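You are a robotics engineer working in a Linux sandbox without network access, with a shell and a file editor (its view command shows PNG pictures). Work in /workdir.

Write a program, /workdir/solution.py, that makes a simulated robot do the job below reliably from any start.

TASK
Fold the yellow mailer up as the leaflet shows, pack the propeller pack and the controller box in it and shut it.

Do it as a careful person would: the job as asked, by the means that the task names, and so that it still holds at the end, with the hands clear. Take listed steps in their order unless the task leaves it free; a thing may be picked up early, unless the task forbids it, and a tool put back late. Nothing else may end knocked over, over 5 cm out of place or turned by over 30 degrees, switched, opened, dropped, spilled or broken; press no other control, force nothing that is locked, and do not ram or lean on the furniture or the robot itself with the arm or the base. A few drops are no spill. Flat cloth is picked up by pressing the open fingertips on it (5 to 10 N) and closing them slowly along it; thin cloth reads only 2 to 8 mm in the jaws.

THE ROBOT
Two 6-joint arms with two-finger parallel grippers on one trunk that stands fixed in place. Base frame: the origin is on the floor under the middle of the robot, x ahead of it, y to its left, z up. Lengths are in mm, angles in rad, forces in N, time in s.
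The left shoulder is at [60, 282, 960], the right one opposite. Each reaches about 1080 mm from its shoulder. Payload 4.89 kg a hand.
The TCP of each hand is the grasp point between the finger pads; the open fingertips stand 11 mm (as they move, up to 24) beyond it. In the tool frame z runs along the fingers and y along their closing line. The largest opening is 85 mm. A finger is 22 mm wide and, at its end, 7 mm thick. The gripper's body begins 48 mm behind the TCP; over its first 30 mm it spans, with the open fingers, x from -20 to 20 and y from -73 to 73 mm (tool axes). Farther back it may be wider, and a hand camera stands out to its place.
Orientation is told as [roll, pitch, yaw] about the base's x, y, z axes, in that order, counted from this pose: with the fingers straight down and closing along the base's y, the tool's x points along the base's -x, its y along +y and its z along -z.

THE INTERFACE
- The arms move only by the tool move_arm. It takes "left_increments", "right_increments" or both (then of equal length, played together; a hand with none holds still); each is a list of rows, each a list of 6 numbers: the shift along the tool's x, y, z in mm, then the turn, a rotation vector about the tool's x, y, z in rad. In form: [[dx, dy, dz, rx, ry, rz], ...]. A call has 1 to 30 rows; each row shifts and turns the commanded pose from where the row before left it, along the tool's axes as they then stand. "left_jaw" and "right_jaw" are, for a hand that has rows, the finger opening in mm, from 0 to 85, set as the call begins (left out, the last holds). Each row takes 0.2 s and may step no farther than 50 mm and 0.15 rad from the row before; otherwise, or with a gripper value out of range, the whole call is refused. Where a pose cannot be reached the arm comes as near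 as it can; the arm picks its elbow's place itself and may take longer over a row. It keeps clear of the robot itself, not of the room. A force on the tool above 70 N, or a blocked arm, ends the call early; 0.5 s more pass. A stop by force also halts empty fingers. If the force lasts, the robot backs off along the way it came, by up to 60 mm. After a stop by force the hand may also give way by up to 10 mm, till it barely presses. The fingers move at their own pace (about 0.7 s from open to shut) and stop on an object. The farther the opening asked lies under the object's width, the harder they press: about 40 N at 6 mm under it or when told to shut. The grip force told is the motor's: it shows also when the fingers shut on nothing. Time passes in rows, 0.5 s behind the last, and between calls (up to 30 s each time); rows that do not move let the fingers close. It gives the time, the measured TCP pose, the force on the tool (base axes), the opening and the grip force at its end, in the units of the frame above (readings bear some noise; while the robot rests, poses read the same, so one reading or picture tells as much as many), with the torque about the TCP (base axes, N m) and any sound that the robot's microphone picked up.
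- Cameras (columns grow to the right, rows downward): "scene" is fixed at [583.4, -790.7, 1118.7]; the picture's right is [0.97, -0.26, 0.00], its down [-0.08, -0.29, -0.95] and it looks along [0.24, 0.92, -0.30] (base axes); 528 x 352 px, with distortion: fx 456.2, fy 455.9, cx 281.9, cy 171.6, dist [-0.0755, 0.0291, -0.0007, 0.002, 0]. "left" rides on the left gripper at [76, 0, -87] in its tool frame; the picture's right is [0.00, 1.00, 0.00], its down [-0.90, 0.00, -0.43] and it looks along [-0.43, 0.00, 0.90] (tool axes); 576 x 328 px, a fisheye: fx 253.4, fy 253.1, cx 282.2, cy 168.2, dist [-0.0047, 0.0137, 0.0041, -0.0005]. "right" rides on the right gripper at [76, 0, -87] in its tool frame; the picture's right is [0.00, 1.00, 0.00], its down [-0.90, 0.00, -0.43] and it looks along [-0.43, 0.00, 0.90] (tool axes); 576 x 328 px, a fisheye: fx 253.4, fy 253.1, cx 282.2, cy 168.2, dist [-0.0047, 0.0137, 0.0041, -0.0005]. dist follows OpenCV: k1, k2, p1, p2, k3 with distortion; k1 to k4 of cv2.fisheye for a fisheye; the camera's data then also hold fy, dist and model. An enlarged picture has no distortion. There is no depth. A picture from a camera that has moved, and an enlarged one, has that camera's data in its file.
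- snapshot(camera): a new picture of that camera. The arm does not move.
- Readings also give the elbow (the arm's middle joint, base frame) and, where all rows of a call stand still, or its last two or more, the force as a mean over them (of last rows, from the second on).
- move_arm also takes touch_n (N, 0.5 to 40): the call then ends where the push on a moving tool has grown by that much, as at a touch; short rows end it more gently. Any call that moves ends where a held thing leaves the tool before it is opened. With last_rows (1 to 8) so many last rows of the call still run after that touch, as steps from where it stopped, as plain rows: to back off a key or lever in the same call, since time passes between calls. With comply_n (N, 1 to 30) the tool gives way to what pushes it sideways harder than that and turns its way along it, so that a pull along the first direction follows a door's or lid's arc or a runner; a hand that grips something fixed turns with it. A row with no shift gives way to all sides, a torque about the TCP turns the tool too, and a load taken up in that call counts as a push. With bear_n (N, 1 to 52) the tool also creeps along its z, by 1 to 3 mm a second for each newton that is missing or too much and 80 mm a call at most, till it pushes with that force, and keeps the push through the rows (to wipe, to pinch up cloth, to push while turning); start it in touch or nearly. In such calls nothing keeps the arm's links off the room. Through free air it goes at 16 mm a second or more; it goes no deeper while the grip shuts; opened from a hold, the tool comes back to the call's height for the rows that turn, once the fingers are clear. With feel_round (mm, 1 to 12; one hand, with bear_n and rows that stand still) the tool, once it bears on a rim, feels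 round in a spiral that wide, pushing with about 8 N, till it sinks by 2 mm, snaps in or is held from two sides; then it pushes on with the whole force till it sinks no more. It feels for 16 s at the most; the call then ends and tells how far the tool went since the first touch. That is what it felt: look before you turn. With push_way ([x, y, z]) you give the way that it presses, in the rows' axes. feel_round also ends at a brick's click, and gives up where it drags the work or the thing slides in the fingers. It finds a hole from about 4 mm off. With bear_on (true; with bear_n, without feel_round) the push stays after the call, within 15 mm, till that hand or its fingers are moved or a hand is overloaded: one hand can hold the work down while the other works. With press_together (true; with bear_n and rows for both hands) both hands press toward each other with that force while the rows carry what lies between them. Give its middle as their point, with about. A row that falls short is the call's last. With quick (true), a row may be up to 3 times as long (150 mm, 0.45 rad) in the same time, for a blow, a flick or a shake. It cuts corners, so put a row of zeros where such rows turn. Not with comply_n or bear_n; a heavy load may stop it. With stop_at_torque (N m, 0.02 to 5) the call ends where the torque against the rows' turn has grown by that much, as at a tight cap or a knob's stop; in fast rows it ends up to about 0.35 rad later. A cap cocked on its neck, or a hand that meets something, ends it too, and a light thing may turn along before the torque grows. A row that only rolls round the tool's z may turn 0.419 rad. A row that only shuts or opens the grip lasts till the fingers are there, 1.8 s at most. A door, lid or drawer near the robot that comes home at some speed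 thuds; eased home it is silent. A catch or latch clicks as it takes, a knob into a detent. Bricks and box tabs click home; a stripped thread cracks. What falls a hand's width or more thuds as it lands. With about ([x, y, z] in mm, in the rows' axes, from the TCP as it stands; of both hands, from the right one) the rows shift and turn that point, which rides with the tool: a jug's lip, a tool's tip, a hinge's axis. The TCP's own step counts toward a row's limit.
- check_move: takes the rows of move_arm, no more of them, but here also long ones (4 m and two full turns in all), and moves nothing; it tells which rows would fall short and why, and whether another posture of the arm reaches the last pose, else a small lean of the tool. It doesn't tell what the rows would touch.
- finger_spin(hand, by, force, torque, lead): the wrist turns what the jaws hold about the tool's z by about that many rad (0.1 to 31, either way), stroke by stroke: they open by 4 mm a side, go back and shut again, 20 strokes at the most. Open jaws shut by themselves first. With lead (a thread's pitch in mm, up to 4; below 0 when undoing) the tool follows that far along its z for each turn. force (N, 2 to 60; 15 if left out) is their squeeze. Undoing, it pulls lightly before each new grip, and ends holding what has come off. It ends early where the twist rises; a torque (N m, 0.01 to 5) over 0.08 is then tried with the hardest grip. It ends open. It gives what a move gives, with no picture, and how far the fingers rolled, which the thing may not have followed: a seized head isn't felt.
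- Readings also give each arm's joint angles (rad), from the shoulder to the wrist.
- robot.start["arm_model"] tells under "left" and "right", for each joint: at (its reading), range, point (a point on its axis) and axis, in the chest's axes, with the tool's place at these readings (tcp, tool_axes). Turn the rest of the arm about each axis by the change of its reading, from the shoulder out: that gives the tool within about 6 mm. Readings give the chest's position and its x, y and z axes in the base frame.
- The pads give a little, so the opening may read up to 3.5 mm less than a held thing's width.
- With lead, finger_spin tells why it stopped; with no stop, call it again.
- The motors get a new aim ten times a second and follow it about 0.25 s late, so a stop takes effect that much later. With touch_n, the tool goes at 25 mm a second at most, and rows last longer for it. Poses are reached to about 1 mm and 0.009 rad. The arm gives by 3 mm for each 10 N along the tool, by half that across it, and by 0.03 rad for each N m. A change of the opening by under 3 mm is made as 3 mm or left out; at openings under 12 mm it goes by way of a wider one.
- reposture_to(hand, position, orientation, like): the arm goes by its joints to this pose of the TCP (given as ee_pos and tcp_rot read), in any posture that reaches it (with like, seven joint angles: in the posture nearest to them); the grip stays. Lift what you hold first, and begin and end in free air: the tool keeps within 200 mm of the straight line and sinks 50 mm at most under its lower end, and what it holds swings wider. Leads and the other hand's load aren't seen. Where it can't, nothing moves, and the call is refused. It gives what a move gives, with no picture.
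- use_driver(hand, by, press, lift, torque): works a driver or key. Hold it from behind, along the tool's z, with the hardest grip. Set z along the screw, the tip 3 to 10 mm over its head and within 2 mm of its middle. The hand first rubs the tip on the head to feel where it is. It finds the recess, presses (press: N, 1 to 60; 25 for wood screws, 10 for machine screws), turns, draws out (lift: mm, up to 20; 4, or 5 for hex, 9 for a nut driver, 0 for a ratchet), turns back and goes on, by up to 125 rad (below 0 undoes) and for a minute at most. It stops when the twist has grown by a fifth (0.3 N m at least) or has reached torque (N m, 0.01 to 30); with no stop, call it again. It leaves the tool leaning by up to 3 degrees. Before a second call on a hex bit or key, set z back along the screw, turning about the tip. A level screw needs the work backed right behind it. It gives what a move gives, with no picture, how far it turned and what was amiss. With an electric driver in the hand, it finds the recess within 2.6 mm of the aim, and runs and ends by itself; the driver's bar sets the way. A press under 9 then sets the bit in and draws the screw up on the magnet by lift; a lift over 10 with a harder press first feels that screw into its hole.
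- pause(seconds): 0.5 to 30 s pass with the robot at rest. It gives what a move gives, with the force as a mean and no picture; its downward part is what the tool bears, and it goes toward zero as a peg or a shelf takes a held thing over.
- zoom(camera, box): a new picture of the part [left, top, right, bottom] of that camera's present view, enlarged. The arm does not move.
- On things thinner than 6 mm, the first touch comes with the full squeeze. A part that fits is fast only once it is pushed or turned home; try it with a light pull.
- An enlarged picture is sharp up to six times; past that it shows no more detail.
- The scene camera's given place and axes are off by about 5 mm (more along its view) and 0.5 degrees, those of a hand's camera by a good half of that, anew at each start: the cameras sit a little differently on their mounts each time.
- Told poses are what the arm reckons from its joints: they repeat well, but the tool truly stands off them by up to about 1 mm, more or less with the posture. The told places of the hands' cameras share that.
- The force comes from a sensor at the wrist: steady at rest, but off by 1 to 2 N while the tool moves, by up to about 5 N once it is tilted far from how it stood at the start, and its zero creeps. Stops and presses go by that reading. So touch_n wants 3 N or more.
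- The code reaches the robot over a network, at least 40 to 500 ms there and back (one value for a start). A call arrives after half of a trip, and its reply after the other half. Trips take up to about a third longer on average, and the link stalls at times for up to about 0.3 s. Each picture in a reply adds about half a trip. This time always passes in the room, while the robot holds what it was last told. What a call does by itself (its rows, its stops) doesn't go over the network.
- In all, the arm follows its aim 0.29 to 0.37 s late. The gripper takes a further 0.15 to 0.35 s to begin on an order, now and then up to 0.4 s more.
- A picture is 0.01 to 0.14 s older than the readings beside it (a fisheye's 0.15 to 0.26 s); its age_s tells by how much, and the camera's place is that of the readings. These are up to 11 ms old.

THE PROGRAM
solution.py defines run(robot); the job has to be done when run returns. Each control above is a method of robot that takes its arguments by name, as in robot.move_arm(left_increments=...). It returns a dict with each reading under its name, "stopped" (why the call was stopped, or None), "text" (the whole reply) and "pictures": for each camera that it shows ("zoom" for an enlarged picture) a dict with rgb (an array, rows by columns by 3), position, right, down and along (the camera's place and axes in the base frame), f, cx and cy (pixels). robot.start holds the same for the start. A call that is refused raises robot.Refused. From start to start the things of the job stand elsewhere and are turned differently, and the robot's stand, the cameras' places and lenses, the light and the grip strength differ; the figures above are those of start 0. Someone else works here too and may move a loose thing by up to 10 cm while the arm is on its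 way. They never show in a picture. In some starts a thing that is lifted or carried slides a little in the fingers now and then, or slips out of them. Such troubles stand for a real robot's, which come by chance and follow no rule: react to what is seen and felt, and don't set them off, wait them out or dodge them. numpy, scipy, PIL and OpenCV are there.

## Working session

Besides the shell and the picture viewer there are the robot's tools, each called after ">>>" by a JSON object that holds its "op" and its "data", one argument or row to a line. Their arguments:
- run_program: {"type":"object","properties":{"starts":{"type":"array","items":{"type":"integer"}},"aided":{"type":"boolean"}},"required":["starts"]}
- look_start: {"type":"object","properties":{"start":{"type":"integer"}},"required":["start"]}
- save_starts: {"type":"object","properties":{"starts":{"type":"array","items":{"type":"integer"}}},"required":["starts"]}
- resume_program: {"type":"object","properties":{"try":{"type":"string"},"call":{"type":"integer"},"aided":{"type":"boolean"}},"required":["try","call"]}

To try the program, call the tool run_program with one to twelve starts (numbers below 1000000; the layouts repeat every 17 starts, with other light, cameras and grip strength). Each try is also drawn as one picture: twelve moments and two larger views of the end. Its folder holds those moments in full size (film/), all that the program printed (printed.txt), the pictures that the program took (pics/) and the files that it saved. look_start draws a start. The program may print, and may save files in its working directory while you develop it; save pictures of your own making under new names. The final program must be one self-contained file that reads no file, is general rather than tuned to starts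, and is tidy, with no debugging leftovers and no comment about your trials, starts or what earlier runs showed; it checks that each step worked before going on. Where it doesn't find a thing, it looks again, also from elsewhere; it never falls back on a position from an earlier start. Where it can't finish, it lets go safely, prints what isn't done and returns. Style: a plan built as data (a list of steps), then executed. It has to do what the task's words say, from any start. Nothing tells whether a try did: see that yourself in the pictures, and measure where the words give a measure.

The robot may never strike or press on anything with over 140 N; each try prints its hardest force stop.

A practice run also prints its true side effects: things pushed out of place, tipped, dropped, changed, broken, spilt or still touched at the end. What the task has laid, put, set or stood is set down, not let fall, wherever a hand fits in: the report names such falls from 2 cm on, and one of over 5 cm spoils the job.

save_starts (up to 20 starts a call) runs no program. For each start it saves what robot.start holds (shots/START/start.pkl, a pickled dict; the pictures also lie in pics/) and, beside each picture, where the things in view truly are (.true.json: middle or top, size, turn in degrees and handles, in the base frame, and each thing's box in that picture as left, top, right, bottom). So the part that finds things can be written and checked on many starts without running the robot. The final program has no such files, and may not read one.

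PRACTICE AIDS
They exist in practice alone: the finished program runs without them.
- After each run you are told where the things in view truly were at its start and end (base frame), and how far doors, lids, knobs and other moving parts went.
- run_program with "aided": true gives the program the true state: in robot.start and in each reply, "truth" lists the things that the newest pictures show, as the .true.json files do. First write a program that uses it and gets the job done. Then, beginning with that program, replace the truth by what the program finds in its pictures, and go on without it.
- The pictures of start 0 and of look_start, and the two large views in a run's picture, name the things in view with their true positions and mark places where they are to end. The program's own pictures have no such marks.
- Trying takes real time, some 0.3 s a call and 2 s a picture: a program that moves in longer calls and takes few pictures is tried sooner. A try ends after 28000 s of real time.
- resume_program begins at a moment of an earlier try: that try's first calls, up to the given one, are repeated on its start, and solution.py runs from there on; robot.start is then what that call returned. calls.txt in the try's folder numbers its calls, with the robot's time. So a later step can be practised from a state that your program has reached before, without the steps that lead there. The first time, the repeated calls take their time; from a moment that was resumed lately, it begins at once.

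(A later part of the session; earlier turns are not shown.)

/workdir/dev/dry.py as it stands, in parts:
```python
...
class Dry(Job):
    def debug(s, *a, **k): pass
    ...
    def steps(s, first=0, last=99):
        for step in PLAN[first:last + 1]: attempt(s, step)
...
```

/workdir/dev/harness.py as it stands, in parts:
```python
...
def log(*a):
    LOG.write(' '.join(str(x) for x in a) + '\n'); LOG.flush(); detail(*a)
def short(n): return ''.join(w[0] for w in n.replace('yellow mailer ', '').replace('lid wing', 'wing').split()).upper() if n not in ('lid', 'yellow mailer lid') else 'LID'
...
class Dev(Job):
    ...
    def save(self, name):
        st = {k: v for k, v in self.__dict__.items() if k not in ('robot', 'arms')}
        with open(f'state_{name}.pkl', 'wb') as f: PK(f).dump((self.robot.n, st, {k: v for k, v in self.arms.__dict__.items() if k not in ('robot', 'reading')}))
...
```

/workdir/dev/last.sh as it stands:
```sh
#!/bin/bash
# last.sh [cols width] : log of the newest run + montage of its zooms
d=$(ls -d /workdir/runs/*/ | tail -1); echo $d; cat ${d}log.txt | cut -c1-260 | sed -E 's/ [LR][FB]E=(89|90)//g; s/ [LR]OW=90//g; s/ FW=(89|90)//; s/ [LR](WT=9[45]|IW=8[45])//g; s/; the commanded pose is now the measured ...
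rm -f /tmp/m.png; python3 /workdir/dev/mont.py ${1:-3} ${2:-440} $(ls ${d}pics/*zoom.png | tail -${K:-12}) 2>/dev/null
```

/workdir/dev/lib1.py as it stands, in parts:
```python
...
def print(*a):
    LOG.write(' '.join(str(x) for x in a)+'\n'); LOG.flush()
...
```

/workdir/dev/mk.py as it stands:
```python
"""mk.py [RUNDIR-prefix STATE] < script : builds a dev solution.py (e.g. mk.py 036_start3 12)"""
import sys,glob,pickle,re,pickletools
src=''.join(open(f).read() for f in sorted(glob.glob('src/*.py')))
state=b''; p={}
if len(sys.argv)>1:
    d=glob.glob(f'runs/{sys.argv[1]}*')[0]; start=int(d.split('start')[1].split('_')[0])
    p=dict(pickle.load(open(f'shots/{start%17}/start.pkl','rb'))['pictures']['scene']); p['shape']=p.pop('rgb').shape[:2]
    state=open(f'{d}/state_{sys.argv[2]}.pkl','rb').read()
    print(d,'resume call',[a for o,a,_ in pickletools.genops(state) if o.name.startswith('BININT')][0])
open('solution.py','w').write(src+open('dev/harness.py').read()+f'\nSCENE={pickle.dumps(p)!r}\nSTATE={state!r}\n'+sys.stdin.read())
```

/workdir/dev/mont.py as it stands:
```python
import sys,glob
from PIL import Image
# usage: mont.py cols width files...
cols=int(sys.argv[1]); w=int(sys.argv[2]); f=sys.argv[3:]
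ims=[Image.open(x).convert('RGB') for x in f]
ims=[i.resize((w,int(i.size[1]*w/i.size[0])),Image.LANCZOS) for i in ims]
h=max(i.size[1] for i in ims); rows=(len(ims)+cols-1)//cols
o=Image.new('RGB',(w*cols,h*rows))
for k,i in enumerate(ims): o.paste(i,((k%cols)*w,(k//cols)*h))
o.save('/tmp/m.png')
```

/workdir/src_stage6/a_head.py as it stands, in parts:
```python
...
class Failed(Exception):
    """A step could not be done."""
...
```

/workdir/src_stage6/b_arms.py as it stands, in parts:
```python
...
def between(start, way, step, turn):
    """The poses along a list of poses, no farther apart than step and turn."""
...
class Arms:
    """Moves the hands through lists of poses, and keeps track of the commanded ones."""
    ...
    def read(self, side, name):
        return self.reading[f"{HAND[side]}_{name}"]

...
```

```bash
cd /workdir && for s in 36 50; do echo "== $s"; sed -n '/^\[22\]/,$p' runs/056_start$s/log.txt | cut -c1-190;  done; echo == 43;  sed -n '/^\[20\]/,$p' runs/056_start43/log.txt | cut -c1-190; for s in 36 50 48; do sed -n '/^\[23\]/,$p' runs/056_start$s/detail.txt | grep -A7 "shut:1028" | cut -c1-130; done
```

```text
== 36
[22] @278 wing -1
    #298 saw BW=96 LID=-36 FW=93 LW=86 | LID=-27 LIW=86 LWT=93 RW=90 box [688.0, -10.0] -91.0 tilt 0 err [ 1.4 -2.   0.3]
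[23] @298 shut
    #321 saw BW=93 LID=65 FW=94 TF=123 | LID=65 LIW=87 LW=90 LWT=93 RW=90 TF=105 box [685.0, -9.0] -89.0 tilt 0 err [ 0.   1.  -0.7]
  TROUBLE the lid stands at 65 degrees, the tuck flap stands at 123 degrees
    dbg LID=65 LIW=87 LW=90 LWT=93 RW=90 TF=105 box [685.0, -9.0] -89.0 tilt 0 err [ 0.   1.  -0.7] [array([-247.1,  -21.3,  149.7]), array([122.9, -47.8, 270.6])]
    #330 saw BW=94 LID=91 FW=94 TF=90 | LID=65 LW=90 LWT=93 RW=90 TF=105 box [685.0, -9.0] -89.0 tilt 0 err [ 0.2  1.9 -0.7]
[24] @330 end
    dbg LID=65 LW=90 LWT=93 RW=90 TF=105 box [685.0, -9.0] -89.0 tilt 0 err [ 0.2  1.9 -0.7] [array([-308.2,  -84.1,  399.2]), array([191.6, -86.7, 400.4])]
== 50
[22] @266 wing -1
    #286 saw BW=92 LID=-30 FW=92 LW=78 | LID=-27 LIW=87 RIW=87 RW=90 box [680.0, -12.0] -91.0 tilt 0 err [ 0.4 -2.7  0.5]
[23] @286 shut
    #309 saw BW=92 LID=70 FW=93 TF=97 | LID=69 LIW=87 LW=90 RW=90 TF=104 box [676.0, -11.0] -90.0 tilt 0 err [-0.6 -1.3 -0.1]
  TROUBLE the lid stands at 70 degrees
    dbg LID=69 LIW=87 LW=90 RW=90 TF=104 box [676.0, -11.0] -90.0 tilt 0 err [-0.6 -1.3 -0.1] [array([-247.1,  -23.4,  149.3]), array([122.9, -47.2, 269. ])]
    #318 saw BW=93 LID=89 FW=93 TF=90 | LID=69 LW=90 RIW=87 RW=90 TF=104 box [676.0, -11.0] -90.0 tilt 0 err [-0.5 -0.8 -0.1]
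[24] @318 end
    dbg LID=69 LW=90 RIW=87 RW=90 TF=104 box [676.0, -11.0] -90.0 tilt 0 err [-0.5 -0.8 -0.1] [array([-311.1,  -76. ,  399.3]), array([188.8, -76.6, 399.5])]
== 43
[20] @248 tuck_flap
      #257 tuck_flap:960 stopped in row 6 (right hand): the held thing left the tool; the commanded pose is now the measured one
  TROUBLE the fingers missed the tuck flap
    dbg LID=-14 TF=-22 box [677.0, -6.0] -86.0 tilt 0 err [ 0.8 -2.7 -0.1] [array([-32.8, -51.3,  48.3]), array([ 25.3,  84.9, 186. ])]
    #270 saw BW=92 LID=-16 FW=93 TF=-22 | LID=-14 RIW=86 RWT=93 TF=-22 box [677.0, -6.0] -86.0 tilt 0 err [ 0.9  0.2 -0.5]
  TROUBLE the fingers missed the tuck flap
    dbg LID=-14 TF=-21 box [677.0, -7.0] -87.0 tilt 0 err [0.9 1.2 0.5] [array([-31.9, -51.5,  46.1]), array([ 24.7,  67.9, 192.9])]
    #291 saw BW=92 LID=-15 FW=93 TF=-22 | LID=-14 RIW=86 RWT=93 TF=-21 box [677.0, -6.0] -87.0 tilt 0 err [ 0.1  0.1 -0.2]
  TROUBLE the fingers missed the tuck flap
    dbg LID=-15 TF=-21 box [675.0, -7.0] -87.0 tilt 0 err [ 2.1  1.1 -0.2] [array([-32.1, -52.5,  47. ]), array([ 25.5,  67.4, 192.5])]
    #312 saw BW=92 LID=-16 FW=92 TF=-22 | LID=-15 RIW=86 RWT=93 TF=-21 box [675.0, -7.0] -87.0 tilt 0 err [ 1.2  0.3 -1. ]
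  TROUBLE the fingers missed the tuck flap
    dbg LID=-15 TF=-21 box [676.0, -8.0] -88.0 tilt 0 err [ 0.2  1.3 -0. ] [array([-33.1, -51.4,  46.2]), array([ 25.2,  68.7, 192.8])]
FAILED the fingers missed the tuck flap
```

```bash
cd /workdir && for d in runs/056_*; do echo "$(basename $d): $(sed -n '/^\[8\]/,/^\[9\]/p' $d/log.txt | grep saw | cut -c5-110 | head -3 | sed 's/ tilt.*//' | tr '\n' ';')"; done; echo; sed -n '/^\[8\]/,/^\[20\]/p' runs/056_start43/log.txt | grep -E "^\[|saw" | sed -E 's/.*\| //; s/ box.*//' | tr '\n' ' ' | cut -c1-1200; echo; for s in 36 50 48; do echo == $s; sed -n '/^\[23\]/,$p' runs/056_start$s/detail.txt | grep "shut:" | cut -c1-130 | tail -6; done; for s in 42 38 48; do echo == $s;  sed -n '/^\[8\]/,$p' runs/056_start$s/detail.txt | grep "back_wall:" | head -7| cut -c1-130; done
```

```text
056_start34: #69 saw BW=88 LID=-21 | LBE=-30 LID=-23 RBE=-30 box [667.0, -9.0] -90.0;
056_start35: #60 saw BW=88 LID=-21 | LBE=-30 LID=-23 RBE=-30 box [668.0, -7.0] -88.0;
056_start36: #51 saw BW=89 LID=-24 | LBE=-31 LID=-24 RBE=-31 box [669.0, -11.0] -90.0;
056_start38: #69 saw BW=141 LID=-85 | BW=30 LID=86 TF=-54 box [668.0, -31.0] -104.0;#82 saw BW=38 LID=66 | BW=30 LID=86 TF=-54 box [668.0, -31.0] -104.0;#112 saw BW=18 LID=85 | BW=31 LID=85 TF=-54 box [671.0, -11.0] -88.0;
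056_start39: #51 saw BW=87 LID=-20 | LBE=-28 LID=-23 RBE=-28 box [667.0, -9.0] -89.0;
056_start42: #51 saw BW=142 LID=-86 | BW=31 LID=86 TF=-53 box [666.0, -29.0] -107.0;#60 saw BW=35 LID=67 | BW=31 LID=86 TF=-53 box [666.0, -29.0] -107.0;#90 saw BW=-13 LID=110 | BW=31 LID=85 TF=-53 box [672.0, -9.0] -87.0;
056_start43: #51 saw BW=88 LID=-22 | LBE=-31 LID=-24 RBE=-31 box [666.0, -5.0] -87.0;
056_start45: #51 saw BW=88 LID=-22 | LBE=-32 LID=-24 RBE=-32 box [666.0, -11.0] -89.0;
056_start47: #51 saw BW=88 LID=-22 | LBE=-30 LID=-23 RBE=-30 box [667.0, -12.0] -90.0;
056_start48: #58 saw BW=88 LID=-22 | LBE=-32 LID=-24 RBE=-32 box [666.0, -10.0] -91.0;
056_start50: #39 saw BW=89 LID=-23 | LBE=-34 LID=-25 RBE=-34 box [669.0, -12.0] -92.0;

[8] @36 back_wall LBE=-31 LID=-24 RBE=-31 [9] @51 front_wall FW=86 LBE=-31 LFE=-11 LID=-24 RBE=-31 RFE=-11 [10] @63 ears -1 BW=80 LBE=87 LID=-24 RBE=-31 RFE=-11 [11] @82 ears 1 BW=81 LBE=87 LID=-24 RBE=85 [12] @104 square_back 1 BW=87 LBE=87 LID=-24 RBE=85 [13] @112 side_wall 1 LBE=87 LID=-24 RIW=86 RWT=95 [14] @141 side_wall -1 LID=-24 LIW=87 LWT=93 RIW=86 RWT=93 [15] @171 open_lid [16] @171 seat -1 LID=-24 RIW=86 RWT=93 [17] @182 seat 1 [18] @186 pack blue LID=-24 RIW=86 RWT=93 LID=-24 RIW=86 RWT=93 LID=-24 LIW=87 RWT=93 [19] @217 pack green LID=-24 LIW=87 RWT=93 LID=-24 LIW=87 RWT=93 LID=-24 RIW=86 RWT=93 [20] @248 tuck_flap 

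== 36
  #311 832.4 shut:1019 L FL [0.2, 0.7, 1.6] w0.0 FR [-2.6, 0.6, -0.1] w0.0
  #312 834.1 shut:1020 R FL [-0.1, 0.3, 1.9] w0.0 FR [-2.7, 0.7, 0.0] w0.0
  #313 836.9 shut:1021 R FL [0.1, 0.6, 1.5] w0.0 FR [-3.8, 1.0, 2.5] w0.0
  #314 842.2 shut:1024 LR FL [2.6, 1.4, 6.0] w0.0 FR [-4.5, 0.5, -1.4] w0.0
  #315 844.4 shut:1025 R FL [0.9, 1.3, 2.8] w0.0 FR [-2.3, 0.4, 0.0] w0.0
  #316 849.2 shut:1026 L FL [-2.9, 2.1, 16.1] w0.0 FR [-2.7, 0.6, -0.2] w0.0
== 50
  #299 796.4 shut:1019 L FL [0.4, 0.3, -0.2] w0.0 FR [1.4, -0.7, 0.2] w0.0
  #300 798.0 shut:1020 R FL [0.3, -0.2, 0.1] w0.0 FR [0.4, -1.2, 0.8] w0.0
  #301 800.7 shut:1021 R FL [0.1, 0.2, -0.2] w0.0 FR [0.6, -1.4, 2.7] w0.0
  #302 806.1 shut:1024 LR FL [1.7, -0.8, 4.5] w0.0 FR [-0.7, -0.4, -0.5] w0.0
  #303 808.2 shut:1025 R FL [0.3, 0.8, 1.5] w0.0 FR [1.6, -0.5, 0.4] w0.0
  #304 812.9 shut:1026 L FL [-3.3, 1.0, 16.4] w0.0 FR [1.4, -0.4, 0.2] w0.0
== 48
  #318 751.3 shut:1019 L FL [-1.5, -3.0, 0.2] w0.0 FR [-0.3, 1.5, -2.1] w0.0
  #319 752.7 shut:1020 R FL [-1.7, -3.0, 0.3] w0.0 FR [-1.0, 1.2, -1.6] w0.0
  #320 755.2 shut:1021 R FL [-1.9, -2.7, 0.1] w0.0 FR [-2.1, 1.5, 1.2] w0.0
  #321 760.3 shut:1024 LR FL [1.6, -2.1, 4.4] w0.0 FR [-2.7, 1.1, -3.5] w0.0
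  #322 762.4 shut:1025 R FL [-1.3, -2.0, 1.2] w0.0 FR [-1.1, 1.6, -1.8] w0.0
  #323 766.9 shut:1026 L FL [-5.7, -1.1, 16.5] w0.0 FR [-1.0, 1.5, -1.6] w0.0
== 42
  #38 85.7 back_wall:761 R FL [0.3, -0.2, -0.8] w0.0 FR [0.6, -0.4, 2.9] w0.0
  #39 90.2 back_wall:763 L FL [3.5, 1.9, -1.0] w0.0 FR [-1.7, -0.3, 1.6] w0.0
  #40 92.7 back_wall:764 R FL [1.3, 1.2, -1.5] w0.0 FR [0.4, -0.2, -0.5] w0.0
  #43 104.1 back_wall:769 L FL [2.1, 6.0, 11.7] w0.0 FR [1.8, -7.1, 26.2] w86.4
  #44 105.4 back_wall:769 L FL [2.2, 5.1, 17.9] w0.0 FR [2.4, -7.1, 25.2] w86.4
  #46 122.8 back_wall:771 L FL [1.0, -1.1, -1.3] w0.0 FR [3.0, -4.2, 26.4] w86.7
  #47 124.1 back_wall:772 R FL [0.7, -1.2, -0.8] w0.0 FR [0.3, -0.5, 0.2] w85.3
== 38
  #56 131.0 back_wall:761 R FL [0.0, 1.0, -0.1] w0.0 FR [-0.1, 0.2, 3.9] w0.0
  #57 135.5 back_wall:763 L FL [2.2, 4.3, 0.3] w0.0 FR [-2.6, -0.7, 2.9] w0.0
  #58 138.0 back_wall:764 R FL [-1.0, 2.4, 0.0] w0.0 FR [-0.1, -0.1, 0.1] w0.0
  #61 149.2 back_wall:769 L FL [2.5, 3.0, 15.3] w0.0 FR [3.0, -4.2, 23.6] w86.7
  #62 150.5 back_wall:769 L FL [2.6, 2.0, 23.0] w0.0 FR [3.3, -4.7, 23.1] w86.7
  #64 167.9 back_wall:771 L FL [0.0, 0.8, -0.6] w0.0 FR [2.5, -2.5, 23.4] w86.7
  #65 169.2 back_wall:772 R FL [0.4, 0.9, -0.6] w0.0 FR [0.1, 0.9, 0.6] w85.1
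== 48
  #45 91.0 back_wall:761 R FL [-1.3, 0.5, 0.4] w0.0 FR [0.9, 0.4, 3.4] w0.0
  #46 95.3 back_wall:763 L FL [-3.9, -4.0, 0.3] w0.0 FR [0.1, 1.1, 3.3] w0.0
  #47 97.6 back_wall:764 R FL [-3.9, -3.9, -0.4] w0.0 FR [0.1, 0.5, -0.8] w0.0
  #50 108.3 back_wall:769 L FL [14.1, -4.4, 14.9] w0.0 FR [-1.8, -1.1, 26.2] w85.7
  #51 109.4 back_wall:769 L FL [14.7, -4.3, 20.2] w0.0 FR [-1.3, -0.9, 26.1] w85.7
  #53 127.2 back_wall:771 L FL [-2.9, -0.4, 0.3] w0.0 FR [-0.7, -0.9, 27.4] w85.7
  #54 128.3 back_wall:772 R FL [-2.4, -0.4, 0.2] w0.0 FR [-0.6, 0.7, -0.9] w84.8
```

```bash
cd /workdir && python3 dev/mk.py 056_start42 8 <<'E'
def script(j):
    go=j.arms.go
    def g(side,*way,**k):
        if side==-1 and len(way)>25:
            j.debug()
            for a,b in ((0,5),(5,9),(9,12),(12,14),(14,16),(16,18),(18,21),(21,26)):
                go(side,*way[a:b],**k); j.debug(); log('      F',j.arms.read(-1,'force'),j.arms.read(1,'force'))
            raise Failed('stop')
        return go(side,*way,**k)
    j.arms.go=g
    j.steps(8,8)
E
```

```text
runs/056_start42 resume call 36
```

>>> {"op": "resume_program", "data": {
  "try": "056_start42",
  "call": 36,
  "aided": true
}}

```text
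start 42: the program crashed; ended at 75 s after 0 calls; force stops 0; side effects: none; picture: runs/057_start42/film.png
truly, at the start (base frame, mm): yellow mailer middle [721.0, 57.0, 751.0], turned -77.0 degrees; propeller pack middle [772.0, 348.0, 758.0], turned -11.0 degrees; yellow mailer inside top [725.0, 58.0, 753.0], turned -77.0 degrees; controller box middle [910.0, -124.0, 759.0], turned -168.0 degrees; yellow mailer left inner wall middle [678.0, 241.0, 751.0], turned to -0.0 degrees (shut 90.0, open 0.0); yellow mailer left wall top middle [686.0, 208.0, 751.0], turned to -0.0 degrees (shut 90.0, open 0.0); yellow mailer left front ear middle [617.0, 143.0, 751.0], turned to -0.0 degrees (shut 90.0, open 0.0); yellow mailer left outer wall middle [694.0, 174.0, 751.0], turned to -0.0 degrees (shut 90.0, open 0.0); yellow mailer right front ear middle [666.0, -66.0, 751.0], turned to -0.0 degrees (shut 90.0, open 0.0); yellow mailer right inner wall middle [764.0, -127.0, 751.0], turned to -0.0 degrees (shut 90.0, open 0.0); yellow mailer right wall top middle [756.0, -94.0, 751.0], turned to -0.0 degrees (shut 90.0, open 0.0); yellow mailer right outer wall middle [748.0, -60.0, 751.0], turned to -0.0 degrees (shut 90.0, open 0.0); yellow mailer front wall middle [640.0, 38.0, 751.0], turned to 0.0 degrees (shut 90.0, open 0.0); yellow mailer left back ear middle [776.0, 180.0, 751.0], turned to 0.0 degrees (shut 90.0, open 0.0); red plug middle [651.0, -403.0, 757.0], turned 0.0 degrees; yellow mailer right back ear middle [825.0, -29.0, 751.0], turned to 0.0 degrees (shut 90.0, open 0.0)
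truly, at the end (base frame, mm): yellow mailer middle [668.0, -11.0, 752.0], turned -92.0 degrees; propeller pack middle [772.0, 348.0, 758.0], turned -11.0 degrees; yellow mailer inside top [672.0, -11.0, 753.0], turned -92.0 degrees; controller box middle [800.0, -380.0, 759.0], turned -180.0 degrees; yellow mailer left inner wall middle [676.0, 178.0, 752.0], turned to 0.0 degrees (shut 90.0, open 0.0); yellow mailer right outer wall middle [663.0, -131.0, 751.0], turned to -0.0 degrees (shut 90.0, open 0.0); yellow mailer left wall top middle [675.0, 144.0, 752.0], turned to 0.0 degrees (shut 90.0, open 0.0); yellow mailer right wall top middle [662.0, -165.0, 752.0], turned to 0.0 degrees (shut 90.0, open 0.0); yellow mailer left outer wall middle [673.0, 109.0, 752.0], turned to -0.0 degrees (shut 90.0, open 0.0); yellow mailer right back ear middle [745.0, -121.0, 752.0], turned to 0.0 degrees (shut 90.0, open 0.0); yellow mailer right inner wall middle [661.0, -199.0, 752.0], turned to 0.0 degrees (shut 90.0, open 0.0); yellow mailer right front ear middle [582.0, -115.0, 752.0], turned to 0.0 degrees (shut 90.0, open 0.0); yellow mailer left back ear middle [754.0, 93.0, 752.0], turned to 0.0 degrees (shut 90.0, open 0.0); yellow mailer left front ear middle [591.0, 100.0, 752.0], turned to 0.0 degrees (shut 90.0, open 0.0); yellow mailer back wall middle [751.0, -14.0, 751.0], turned to -0.0 degrees (shut 90.0, open 0.0); yellow mailer front wall middle [586.0, -7.0, 752.0], turned to 0.0 degrees (shut 90.0, open 0.0)
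truly, parts that move: yellow mailer left inner wall turns from 90 (shut) to 0 (open) degrees: -0 at the start, -0 to -0 on the way, 0 at the end; yellow mailer left wall top turns from 90 (shut) to 0 (open) degrees: -0 at the start, -0 to -0 on the way, 0 at the end; yellow mailer left front ear turns from 90 (shut) to 0 (open) degrees: -0 at the start, -0 to -0 on the way, 0 at the end; yellow mailer left outer wall turns from 90 (shut) to 0 (open) degrees: -0 at the start, -0 to -0 on the way, -0 at the end; yellow mailer right front ear turns from 90 (shut) to 0 (open) degrees: -0 at the start, -0 to -0 on the way, 0 at the end; yellow mailer right inner wall turns from 90 (shut) to 0 (open) degrees: -0 at the start, -0 to -0 on the way, 0 at the end; yellow mailer right wall top turns from 90 (shut) to 0 (open) degrees: -0 at the start, -0 to -0 on the way, 0 at the end; yellow mailer right outer wall turns from 90 (shut) to 0 (open) degrees: -0 at the start, -0 to -0 on the way, -0 at the end
Traceback (most recent call last):
  File "solution.py", line 1197, in run
    script(job)
    ~~~~~~^^^^^
  File "solution.py", line 1213, in script
    j.steps(8,8)
    ~~~~~~~^^^^^
  File "solution.py", line 1175, in steps
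    self.save(i); log(f'[{i}] @{self.robot.n} {step.action.__name__}', *[getattr(a, 'colour', a) for a in step.arguments])
    ~~~~~~~~~^^^
  File "solution.py", line 1172, in save
    with open(f'state_{name}.pkl', 'wb') as f: PK(f).dump((self.robot.n, st, {k: v for k, v in self.arms.__dict__.items() if k not in ('robot', 'reading')}))
                                               ~~~~~~~~~~^^^^^^^^^^^^^^^^^^^^^^^^^^^^^^^^^^^^^^^^^^^^^^^^^^^^^^^^^^^^^^^^^^^^^^^^^^^^^^^^^^^^^^^^^^^^^^^^^^^^
AttributeError: Can't get local object 'script.<locals>.g'
```

```bash
cd /workdir && python3 dev/mk.py 056_start42 8 <<'E'
def script(j):
    go=Arms.go
    def g(s,side,*way,**k):
        if side==-1 and len(way)>25:
            j.debug(0.2)
            for a,b in ((0,5),(5,9),(9,12),(12,14),(14,16),(16,18),(18,21),(21,26)):
                go(s,side,*way[a:b],**k); j.debug(0.2); log('      F',j.arms.read(-1,'force'),j.arms.read(1,'force'))
            raise Failed('stop')
        return go(s,side,*way,**k)
    Arms.go=g
    j.steps(8,8)
E
```

```text
runs/056_start42 resume call 36
```

>>> {"op": "resume_program", "data": {
  "try": "056_start42",
  "call": 36,
  "aided": true
}}

```text
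start 42: the program ran to its end; ended at 111 s after 24 calls; force stops 0; side effects: mailer is still touched; mailer back is still touched; mailer lid is still touched; picture: runs/058_start42/film.png
truly, at the start (base frame, mm): yellow mailer middle [721.0, 57.0, 751.0], turned -77.0 degrees; propeller pack middle [772.0, 348.0, 758.0], turned -11.0 degrees; yellow mailer inside top [725.0, 58.0, 753.0], turned -77.0 degrees; controller box middle [910.0, -124.0, 759.0], turned -168.0 degrees; yellow mailer left inner wall middle [678.0, 241.0, 751.0], turned to -0.0 degrees (shut 90.0, open 0.0); yellow mailer left wall top middle [686.0, 208.0, 751.0], turned to -0.0 degrees (shut 90.0, open 0.0); yellow mailer left front ear middle [617.0, 143.0, 751.0], turned to -0.0 degrees (shut 90.0, open 0.0); yellow mailer left outer wall middle [694.0, 174.0, 751.0], turned to -0.0 degrees (shut 90.0, open 0.0); yellow mailer right front ear middle [666.0, -66.0, 751.0], turned to -0.0 degrees (shut 90.0, open 0.0); yellow mailer right inner wall middle [764.0, -127.0, 751.0], turned to -0.0 degrees (shut 90.0, open 0.0); yellow mailer right wall top middle [756.0, -94.0, 751.0], turned to -0.0 degrees (shut 90.0, open 0.0); yellow mailer right outer wall middle [748.0, -60.0, 751.0], turned to -0.0 degrees (shut 90.0, open 0.0); yellow mailer front wall middle [640.0, 38.0, 751.0], turned to 0.0 degrees (shut 90.0, open 0.0); yellow mailer left back ear middle [776.0, 180.0, 751.0], turned to 0.0 degrees (shut 90.0, open 0.0); red plug middle [651.0, -403.0, 757.0], turned 0.0 degrees; yellow mailer right back ear middle [825.0, -29.0, 751.0], turned to 0.0 degrees (shut 90.0, open 0.0)
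truly, at the end (base frame, mm): yellow mailer middle [666.0, -11.0, 751.0], turned -93.0 degrees; propeller pack middle [772.0, 348.0, 758.0], turned -11.0 degrees; yellow mailer inside top [670.0, -11.0, 753.0], turned -93.0 degrees; controller box middle [800.0, -380.0, 759.0], turned -180.0 degrees; yellow mailer back wall middle [696.0, -12.0, 775.0], turned to 132.5 degrees (shut 90.0, open 0.0); yellow mailer front wall middle [583.0, -7.0, 752.0], turned to 1.0 degrees (shut 90.0, open 0.0); yellow mailer lid middle [649.0, -10.0, 841.0], turned to -11.7 degrees (shut 90.0, open 0.0); yellow mailer left back ear middle [702.0, 95.0, 774.0], turned to -0.0 degrees (shut 90.0, open 0.0); yellow mailer left lid wing middle [654.0, 90.0, 841.0], turned to -0.8 degrees (shut 90.0, open 0.0); yellow mailer left outer wall middle [671.0, 109.0, 752.0], turned to 0.1 degrees (shut 90.0, open 0.0); yellow mailer left front ear middle [589.0, 100.0, 752.0], turned to 0.0 degrees (shut 90.0, open 0.0); yellow mailer right front ear middle [579.0, -115.0, 752.0], turned to 0.6 degrees (shut 90.0, open 0.0); yellow mailer right back ear middle [692.0, -120.0, 774.0], turned to -0.0 degrees (shut 90.0, open 0.0); yellow mailer right lid wing middle [645.0, -110.0, 841.0], turned to -0.0 degrees (shut 90.0, open 0.0); yellow mailer right outer wall middle [660.0, -131.0, 752.0], turned to 0.1 degrees (shut 90.0, open 0.0); yellow mailer tuck flap middle [609.0, -8.0, 908.0], turned to 0.3 degrees (shut 90.0, open 0.0)
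truly, parts that move: yellow mailer left inner wall turns from 90 (shut) to 0 (open) degrees: -0 at the start, -0 to -0 on the way, 0 at the end; yellow mailer left wall top turns from 90 (shut) to 0 (open) degrees: -0 at the start, -0 to -0 on the way, 0 at the end; yellow mailer left front ear turns from 90 (shut) to 0 (open) degrees: -0 at the start, -0 to -0 on the way, 0 at the end; yellow mailer left outer wall turns from 90 (shut) to 0 (open) degrees: -0 at the start, -0 to 0.8 on the way, 0.1 at the end; yellow mailer right front ear turns from 90 (shut) to 0 (open) degrees: -0 at the start, -0 to 0.6 on the way, 0.6 at the end; yellow mailer right inner wall turns from 90 (shut) to 0 (open) degrees: -0 at the start, -0 to -0 on the way, 0 at the end; yellow mailer right wall top turns from 90 (shut) to 0 (open) degrees: -0 at the start, -0 to -0 on the way, 0 at the end; yellow mailer right outer wall turns from 90 (shut) to 0 (open) degrees: -0 at the start, -0 to 0.5 on the way, 0.1 at the end
```

```bash
cd /workdir && dev/last.sh 3 440
```

```text
/workdir/runs/058_start42/
[8] @36 back_wall
    dbg BW=8 LID=6 box [666.0, -11.0] -93.0 tilt 0 err [ 1.6 -0.8  0.8] [array([-54.7, 242.1,  15.9]), array([ -0.9, -27.5,   8.3])]
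    dbg BW=32 LID=11 box [666.0, -11.0] -93.0 tilt 0 err [ 1.6 -0.8  0.8] [array([-53.5, 214.7, 102.6]), array([ -1. , -27.5,   8.3])]
      F [2.6, 2.3, -1.8] [0.9, -3.1, 28.3]
    dbg BW=57 LID=10 TF=3 box [666.0, -11.0] -93.0 tilt 0 err [ 1.6 -0.8  0.8] [array([-50.1, 149.8, 165.3]), array([ -1. , -27.5,   8.3])]
      F [1.9, 2.4, -0.9] [-0.1, -2.5, 28.3]
    dbg BW=76 LID=10 TF=3 box [666.0, -11.0] -93.0 tilt 0 err [ 1.6 -0.8  0.8] [array([-47.5,  86.1, 189.5]), array([ -1.1, -27.5,   8.3])]
      F [1.1, 2.1, -1.4] [0.3, -2.3, 28.2]
    dbg BW=85 LID=8 box [666.0, -11.0] -93.0 tilt 0 err [ 1.6 -0.8  0.8] [array([-40.5,  57.4, 157.6]), array([ -1.1, -27.5,   8.3])]
      F [1.0, 2.6, -0.8] [-0.4, -2.7, 28.4]
    dbg BW=95 LID=7 box [666.0, -11.0] -93.0 tilt 0 err [ 1.6 -0.8  0.8] [array([-33.9,  40.1, 122.3]), array([ -1.1, -27.5,   8.3])]
      F [1.7, 3.2, 0.2] [0.4, -1.6, 28.1]
    dbg BW=105 LID=4 box [666.0, -11.0] -93.0 tilt 0 err [ 1.6 -0.8  0.8] [array([-26.2,  32.4,  85. ]), array([ -1.1, -27.5,   8.3])]
      F [1.9, 2.8, 0.2] [-0.1, -2.0, 28.4]
    dbg BW=118 box [666.0, -11.0] -93.0 tilt 0 err [ 1.6 -0.8  0.8] [array([-19.7,  31.1,  47.9]), array([ -1.1, -27.5,   8.3])]
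      F [1.5, 2.4, 1.3] [0.0, -2.3, 28.1]
    dbg BW=132 LID=-12 box [666.0, -11.0] -93.0 tilt 0 err [ 1.6 -0.8  0.8] [array([-20.1,  19.9,  40.5]), array([ -1.2, -27.6,   8.3])]
      F [7.1, 2.4, 5.1] [-0.5, -2.6, 28.1]
  TROUBLE stop
    dbg BW=132 LID=-12 box [666.0, -11.0] -93.0 tilt 0 err [ 1.6 -0.8  0.8] [array([-20.1,  19.9,  40.5]), array([ -1.2, -27.6,   8.3])]
FAILED stop
```

View /tmp/m.png

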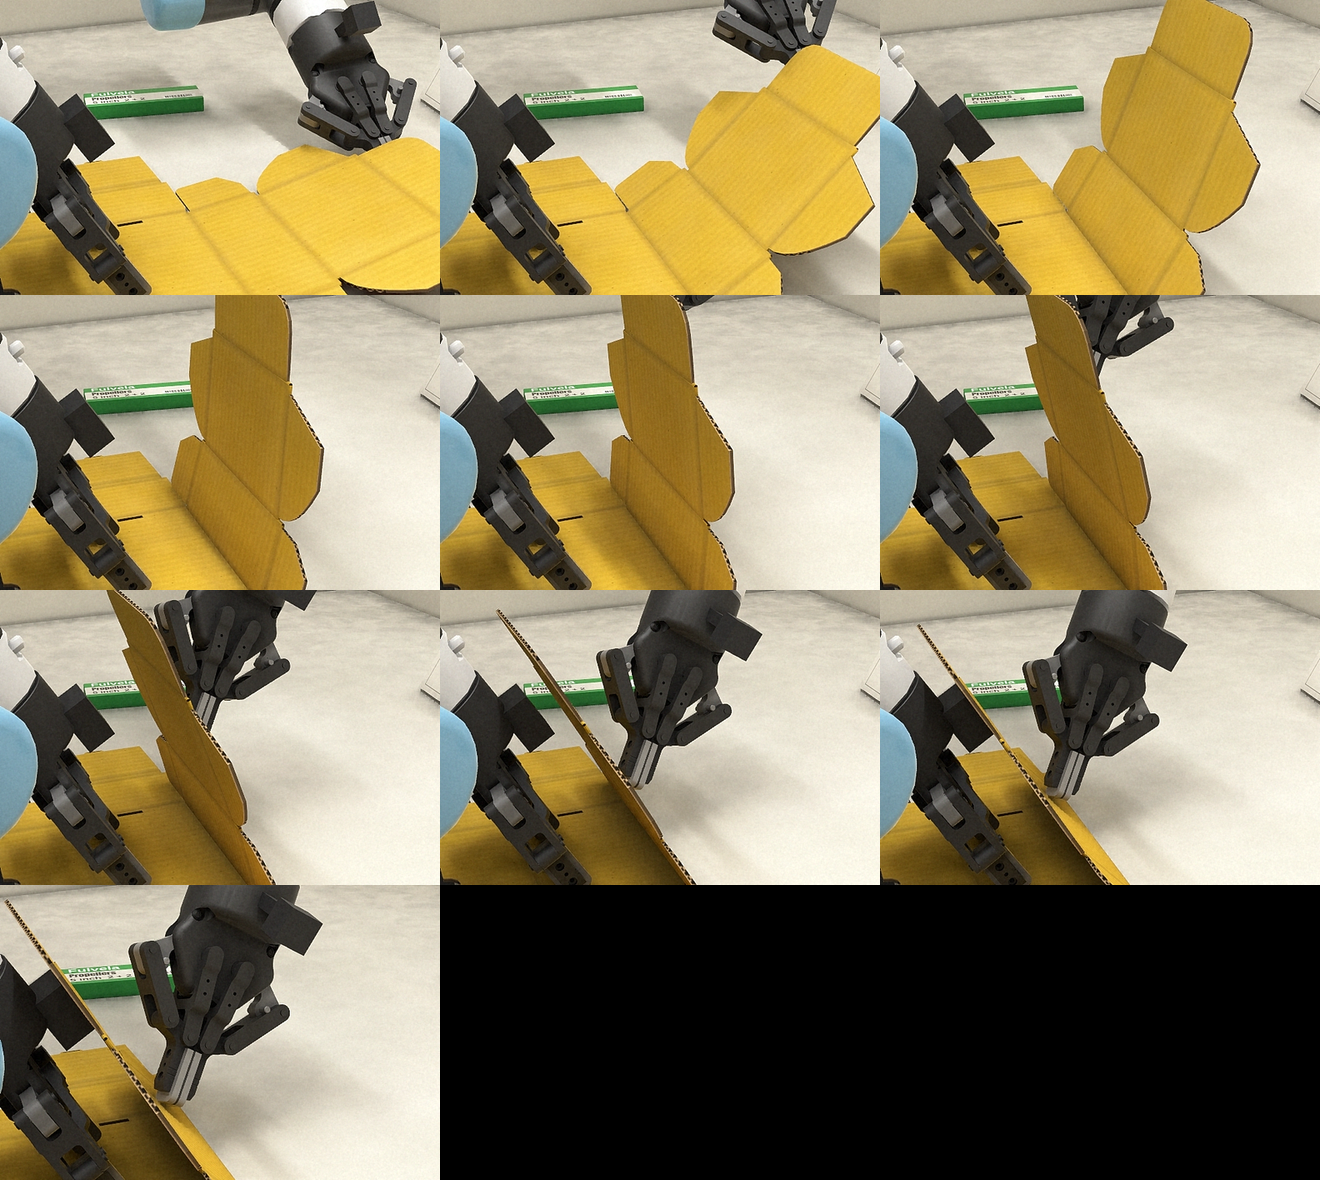

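```bash
cd /workdir && python3 dev/mk.py 056_start42 8 <<'E'
def script(j):
    go=Arms.go
    def g(s,side,*way,**k):
        if side==-1 and len(way)>25:
            for a,b in ((0,12),):
                go(s,side,*way[a:b],**k); j.debug(0.2); log('      F',j.arms.read(-1,'force'),j.arms.read(1,'force'))
            raise Failed('stop')
        return go(s,side,*way,**k)
    Arms.go=g
    j.steps(8,8)
E
python3 dev/mont.py 4 330 runs/056_start42/film/*.png 2>/dev/null; ls runs/056_start42/film runs/056_start42/pics | tr '\n' ' ' | cut -c1-900
```

```text
runs/056_start42 resume call 36
runs/056_start42/film: 00_0s.png 01_23s.png 02_42s.png 03_63s.png 04_83s.png 05_104s.png 06_133s.png 07_162s.png 08_196s.png 09_234s.png 10_286s.png 11_321s.png  runs/056_start42/pics: 000_left.json 000_left.png 000_right.json 000_right.png 000_scene.json 000_scene.png 002_left.json 002_left.png 003_right.json 003_right.png 006_left.json 006_left.png 007_right.json 007_right.png 009_left.json 009_left.png 011_right.json 011_right.png 015_right.json 015_right.png 034_left.json 034_left.png 035_right.json 035_right.png 038_left.json 038_left.png 039_right.json 039_right.png 042_left.json 042_left.png 043_right.json 043_right.png 045_left.json 045_left.png 047_right.json 047_right.png 066_left.json 066_left.png 069_left.json 069_left.png 070_zoom.json 070_zoom.png 078_left.json 078_left.png 080_left.json 080_left.png 087_left.json 087_left.png 088_right.json 088_right.png 090_left.json 090_
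```

>>> {"op": "resume_program", "data": {
  "try": "056_start42",
  "call": 36,
  "aided": true
}}

```text
start 42: the program ran to its end; ended at 97 s after 9 calls; force stops 0; side effects: mailer is still touched; mailer flap is still touched; picture: runs/059_start42/film.png
truly, at the start (base frame, mm): yellow mailer middle [721.0, 57.0, 751.0], turned -77.0 degrees; propeller pack middle [772.0, 348.0, 758.0], turned -11.0 degrees; yellow mailer inside top [725.0, 58.0, 753.0], turned -77.0 degrees; controller box middle [910.0, -124.0, 759.0], turned -168.0 degrees; yellow mailer left inner wall middle [678.0, 241.0, 751.0], turned to -0.0 degrees (shut 90.0, open 0.0); yellow mailer left wall top middle [686.0, 208.0, 751.0], turned to -0.0 degrees (shut 90.0, open 0.0); yellow mailer left front ear middle [617.0, 143.0, 751.0], turned to -0.0 degrees (shut 90.0, open 0.0); yellow mailer left outer wall middle [694.0, 174.0, 751.0], turned to -0.0 degrees (shut 90.0, open 0.0); yellow mailer right front ear middle [666.0, -66.0, 751.0], turned to -0.0 degrees (shut 90.0, open 0.0); yellow mailer right inner wall middle [764.0, -127.0, 751.0], turned to -0.0 degrees (shut 90.0, open 0.0); yellow mailer right wall top middle [756.0, -94.0, 751.0], turned to -0.0 degrees (shut 90.0, open 0.0); yellow mailer right outer wall middle [748.0, -60.0, 751.0], turned to -0.0 degrees (shut 90.0, open 0.0); yellow mailer front wall middle [640.0, 38.0, 751.0], turned to 0.0 degrees (shut 90.0, open 0.0); yellow mailer left back ear middle [776.0, 180.0, 751.0], turned to 0.0 degrees (shut 90.0, open 0.0); red plug middle [651.0, -403.0, 757.0], turned 0.0 degrees; yellow mailer right back ear middle [825.0, -29.0, 751.0], turned to 0.0 degrees (shut 90.0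, open 0.0)
truly, at the end (base frame, mm): yellow mailer middle [667.0, -11.0, 751.0], turned -93.0 degrees; propeller pack middle [772.0, 348.0, 758.0], turned -11.0 degrees; yellow mailer inside top [671.0, -11.0, 753.0], turned -93.0 degrees; controller box middle [800.0, -380.0, 759.0], turned -180.0 degrees; yellow mailer front wall middle [584.0, -7.0, 752.0], turned to 1.0 degrees (shut 90.0, open 0.0); yellow mailer tuck flap middle [742.0, -14.0, 940.0], turned to 2.9 degrees (shut 90.0, open 0.0); yellow mailer back wall middle [726.0, -14.0, 782.0], turned to 75.6 degrees (shut 90.0, open 0.0); yellow mailer left lid wing middle [742.0, 86.0, 862.0], turned to -1.1 degrees (shut 90.0, open 0.0); yellow mailer lid middle [738.0, -14.0, 862.0], turned to 10.1 degrees (shut 90.0, open 0.0); yellow mailer left front ear middle [590.0, 100.0, 752.0], turned to 0.0 degrees (shut 90.0, open 0.0); yellow mailer right front ear middle [580.0, -115.0, 752.0], turned to 0.5 degrees (shut 90.0, open 0.0); yellow mailer left outer wall middle [672.0, 109.0, 752.0], turned to 0.6 degrees (shut 90.0, open 0.0); yellow mailer right outer wall middle [661.0, -131.0, 752.0], turned to 0.7 degrees (shut 90.0, open 0.0); yellow mailer left back ear middle [730.0, 94.0, 781.0], turned to -0.0 degrees (shut 90.0, open 0.0); yellow mailer right back ear middle [721.0, -121.0, 781.0], turned to 0.0 degrees (shut 90.0, open 0.0); yellow mailer left wall top middle [673.0, 144.0, 752.0], turned to 0.0 degrees (shut 90.0, open 0.0)
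truly, parts that move: yellow mailer left inner wall turns from 90 (shut) to 0 (open) degrees: -0 at the start, -0 to -0 on the way, 0 at the end; yellow mailer left wall top turns from 90 (shut) to 0 (open) degrees: -0 at the start, -0 to -0 on the way, 0 at the end; yellow mailer left front ear turns from 90 (shut) to 0 (open) degrees: -0 at the start, -0 to -0 on the way, 0 at the end; yellow mailer left outer wall turns from 90 (shut) to 0 (open) degrees: -0 at the start, -0 to 0.6 on the way, 0.6 at the end; yellow mailer right front ear turns from 90 (shut) to 0 (open) degrees: -0 at the start, -0 to 0.6 on the way, 0.5 at the end; yellow mailer right inner wall turns from 90 (shut) to 0 (open) degrees: -0 at the start, -0 to -0 on the way, 0 at the end; yellow mailer right wall top turns from 90 (shut) to 0 (open) degrees: -0 at the start, -0 to -0 on the way, 0 at the end; yellow mailer right outer wall turns from 90 (shut) to 0 (open) degrees: -0 at the start, -0 to 0.7 on the way, 0.7 at the end
```

```bash
cd /workdir && dev/last.sh 2 500
```

```text
/workdir/runs/059_start42/
[8] @36 back_wall
    dbg BW=76 LID=10 TF=3 box [667.0, -11.0] -93.0 tilt 0 err [ 0.6 -0.8  0.8] [array([-49.1,  85.7, 191.1]), array([ -0.6, -27.6,   8.2])]
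      F [1.4, 2.4, -0.8] [-0.1, -2.0, 29.0]
  TROUBLE stop
    dbg BW=76 LID=10 TF=3 box [667.0, -11.0] -93.0 tilt 0 err [ 0.6 -0.8  0.8] [array([-49.1,  85.7, 191.1]), array([ -0.6, -27.6,   8.2])]
FAILED stop
```

```bash
cd /workdir && python3 dev/mk.py 056_start42 8 <<'E'
def script(j):
    go=Arms.go
    def g(s,side,*way,**k):
        if side==-1 and len(way)>25:
            for a,b in ((0,21),):
                go(s,side,*way[a:b],**k); j.debug(0.2); log('      F',j.arms.read(-1,'force'),j.arms.read(1,'force'))
            raise Failed('stop')
        return go(s,side,*way,**k)
    Arms.go=g
    j.steps(8,8)
E
python3 - <<'E'
from PIL import Image
import glob
ims=[Image.open(f).convert('RGB') for f in ['runs/056_start42/film/05_104s.png','runs/056_start42/pics/070_zoom.png']+sorted(glob.glob('runs/056_start38/film/*.png'))[4:6]]
print([i.size for i in ims], sorted(glob.glob('runs/056_start38/film/*.png')))
W=600; out=Image.new('RGB',(2*W,800))
for k,i in enumerate(ims): out.paste(i.resize((W,400)),((k%2)*W,(k//2)*400))
out.save('/tmp/m2.png')
E
```

```text
runs/056_start42 resume call 36
[(640, 400), (528, 354), (640, 400), (640, 400)] ['runs/056_start38/film/00_0s.png', 'runs/056_start38/film/01_22s.png', 'runs/056_start38/film/02_49s.png', 'runs/056_start38/film/03_72s.png', 'runs/056_start38/film/04_96s.png', 'runs/056_start38/film/05_128s.png', 'runs/056_start38/film/06_174s.png', 'runs/056_start38/film/07_208s.png', 'runs/056_start38/film/08_245s.png', 'runs/056_start38/film/09_296s.png', 'runs/056_start38/film/10_366s.png', 'runs/056_start38/film/11_424s.png']
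```

>>> {"op": "resume_program", "data": {
  "try": "056_start42",
  "call": 36,
  "aided": true
}}

```text
start 42: the program ran to its end; ended at 99 s after 9 calls; force stops 0; side effects: mailer is still touched; mailer back is still touched; picture: runs/060_start42/film.png
truly, at the start (base frame, mm): yellow mailer middle [721.0, 57.0, 751.0], turned -77.0 degrees; propeller pack middle [772.0, 348.0, 758.0], turned -11.0 degrees; yellow mailer inside top [725.0, 58.0, 753.0], turned -77.0 degrees; controller box middle [910.0, -124.0, 759.0], turned -168.0 degrees; yellow mailer left inner wall middle [678.0, 241.0, 751.0], turned to -0.0 degrees (shut 90.0, open 0.0); yellow mailer left wall top middle [686.0, 208.0, 751.0], turned to -0.0 degrees (shut 90.0, open 0.0); yellow mailer left front ear middle [617.0, 143.0, 751.0], turned to -0.0 degrees (shut 90.0, open 0.0); yellow mailer left outer wall middle [694.0, 174.0, 751.0], turned to -0.0 degrees (shut 90.0, open 0.0); yellow mailer right front ear middle [666.0, -66.0, 751.0], turned to -0.0 degrees (shut 90.0, open 0.0); yellow mailer right inner wall middle [764.0, -127.0, 751.0], turned to -0.0 degrees (shut 90.0, open 0.0); yellow mailer right wall top middle [756.0, -94.0, 751.0], turned to -0.0 degrees (shut 90.0, open 0.0); yellow mailer right outer wall middle [748.0, -60.0, 751.0], turned to -0.0 degrees (shut 90.0, open 0.0); yellow mailer front wall middle [640.0, 38.0, 751.0], turned to 0.0 degrees (shut 90.0, open 0.0); yellow mailer left back ear middle [776.0, 180.0, 751.0], turned to 0.0 degrees (shut 90.0, open 0.0); red plug middle [651.0, -403.0, 757.0], turned 0.0 degrees; yellow mailer right back ear middle [825.0, -29.0, 751.0], turned to 0.0 degrees (shut 90.0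, open 0.0)
truly, at the end (base frame, mm): yellow mailer middle [666.0, -11.0, 751.0], turned -93.0 degrees; propeller pack middle [772.0, 348.0, 758.0], turned -11.0 degrees; yellow mailer inside top [670.0, -11.0, 753.0], turned -93.0 degrees; controller box middle [800.0, -380.0, 759.0], turned -180.0 degrees; yellow mailer back wall middle [702.0, -12.0, 779.0], turned to 117.9 degrees (shut 90.0, open 0.0); yellow mailer front wall middle [583.0, -7.0, 752.0], turned to 1.0 degrees (shut 90.0, open 0.0); yellow mailer lid middle [664.0, -11.0, 851.0], turned to 1.0 degrees (shut 90.0, open 0.0); yellow mailer left back ear middle [708.0, 95.0, 778.0], turned to -0.0 degrees (shut 90.0, open 0.0); yellow mailer left lid wing middle [668.0, 89.0, 851.0], turned to -0.8 degrees (shut 90.0, open 0.0); yellow mailer left front ear middle [589.0, 100.0, 752.0], turned to 0.0 degrees (shut 90.0, open 0.0); yellow mailer right front ear middle [580.0, -115.0, 752.0], turned to 0.6 degrees (shut 90.0, open 0.0); yellow mailer left outer wall middle [671.0, 109.0, 752.0], turned to 0.8 degrees (shut 90.0, open 0.0); yellow mailer right outer wall middle [660.0, -131.0, 752.0], turned to 0.5 degrees (shut 90.0, open 0.0); yellow mailer right back ear middle [698.0, -120.0, 778.0], turned to -0.0 degrees (shut 90.0, open 0.0); yellow mailer right lid wing middle [659.0, -111.0, 851.0], turned to -0.0 degrees (shut 90.0, open 0.0); yellow mailer tuck flap middle [626.0, -9.0, 919.0], turned to 1.1 degrees (shut 90.0, open 0.0)
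truly, parts that move: yellow mailer left inner wall turns from 90 (shut) to 0 (open) degrees: -0 at the start, -0 to -0 on the way, 0 at the end; yellow mailer left wall top turns from 90 (shut) to 0 (open) degrees: -0 at the start, -0 to -0 on the way, 0 at the end; yellow mailer left front ear turns from 90 (shut) to 0 (open) degrees: -0 at the start, -0 to -0 on the way, 0 at the end; yellow mailer left outer wall turns from 90 (shut) to 0 (open) degrees: -0 at the start, -0 to 0.8 on the way, 0.8 at the end; yellow mailer right front ear turns from 90 (shut) to 0 (open) degrees: -0 at the start, -0 to 0.6 on the way, 0.6 at the end; yellow mailer right inner wall turns from 90 (shut) to 0 (open) degrees: -0 at the start, -0 to -0 on the way, 0 at the end; yellow mailer right wall top turns from 90 (shut) to 0 (open) degrees: -0 at the start, -0 to -0 on the way, 0 at the end; yellow mailer right outer wall turns from 90 (shut) to 0 (open) degrees: -0 at the start, -0 to 0.5 on the way, 0.5 at the end
```

View /tmp/m2.png

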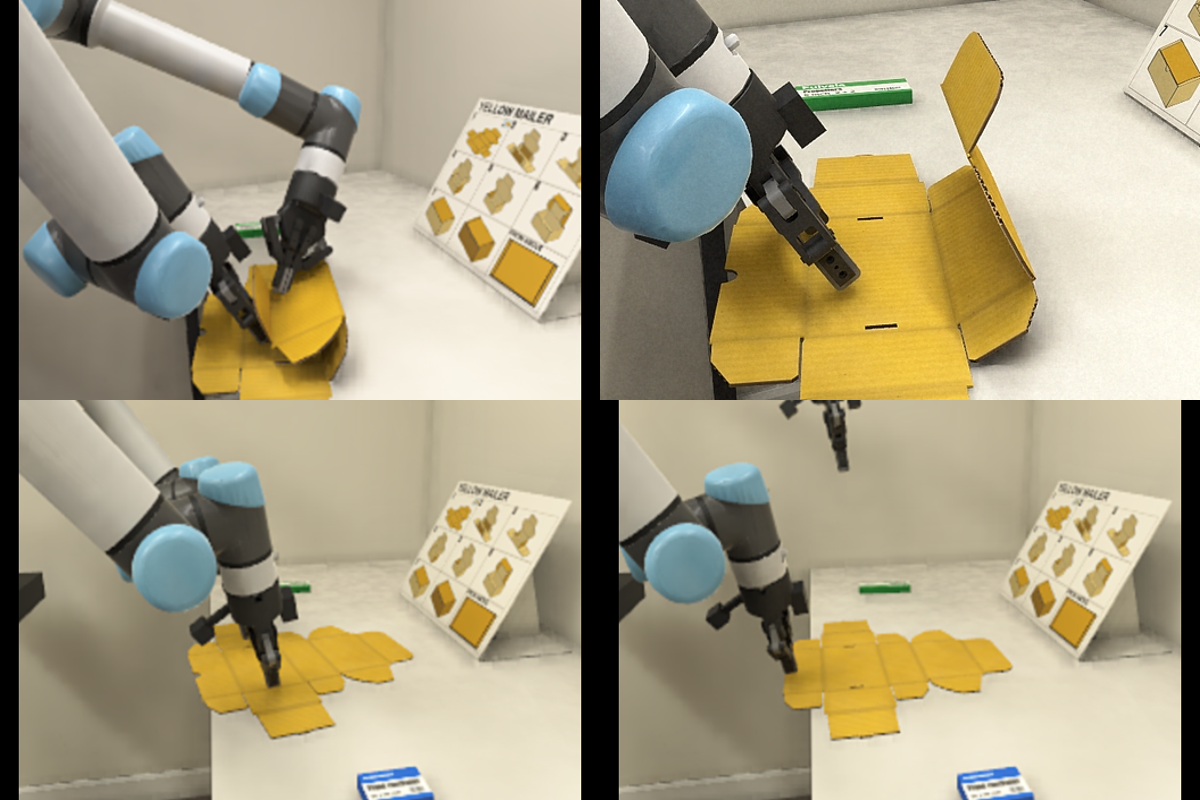

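```bash
cd /workdir
python3 dev/mk.py 056_start42 8 <<'E'
def script(j):
    go=Arms.go
    def ang():
        j.robot.snapshot(camera='scene'); T=j.robot.T
        return ' '.join(f"{short(n)}={T[n]['now']:.1f}" for n in ('yellow mailer back wall','yellow mailer lid','yellow mailer tuck flap') if n in T)
    def g(s,side,*way,**k):
        if side==-1 and len(way)>25:
            log(ang())
            for p in between(way[0],way[1:6],7,8):
                go(s,side,p); log(ang(), j.arms.read(-1,'force'))
            raise Failed('stop')
        return go(s,side,*way,**k)
    Arms.go=g
    j.steps(8,8)
E
```

```text
runs/056_start42 resume call 36
```

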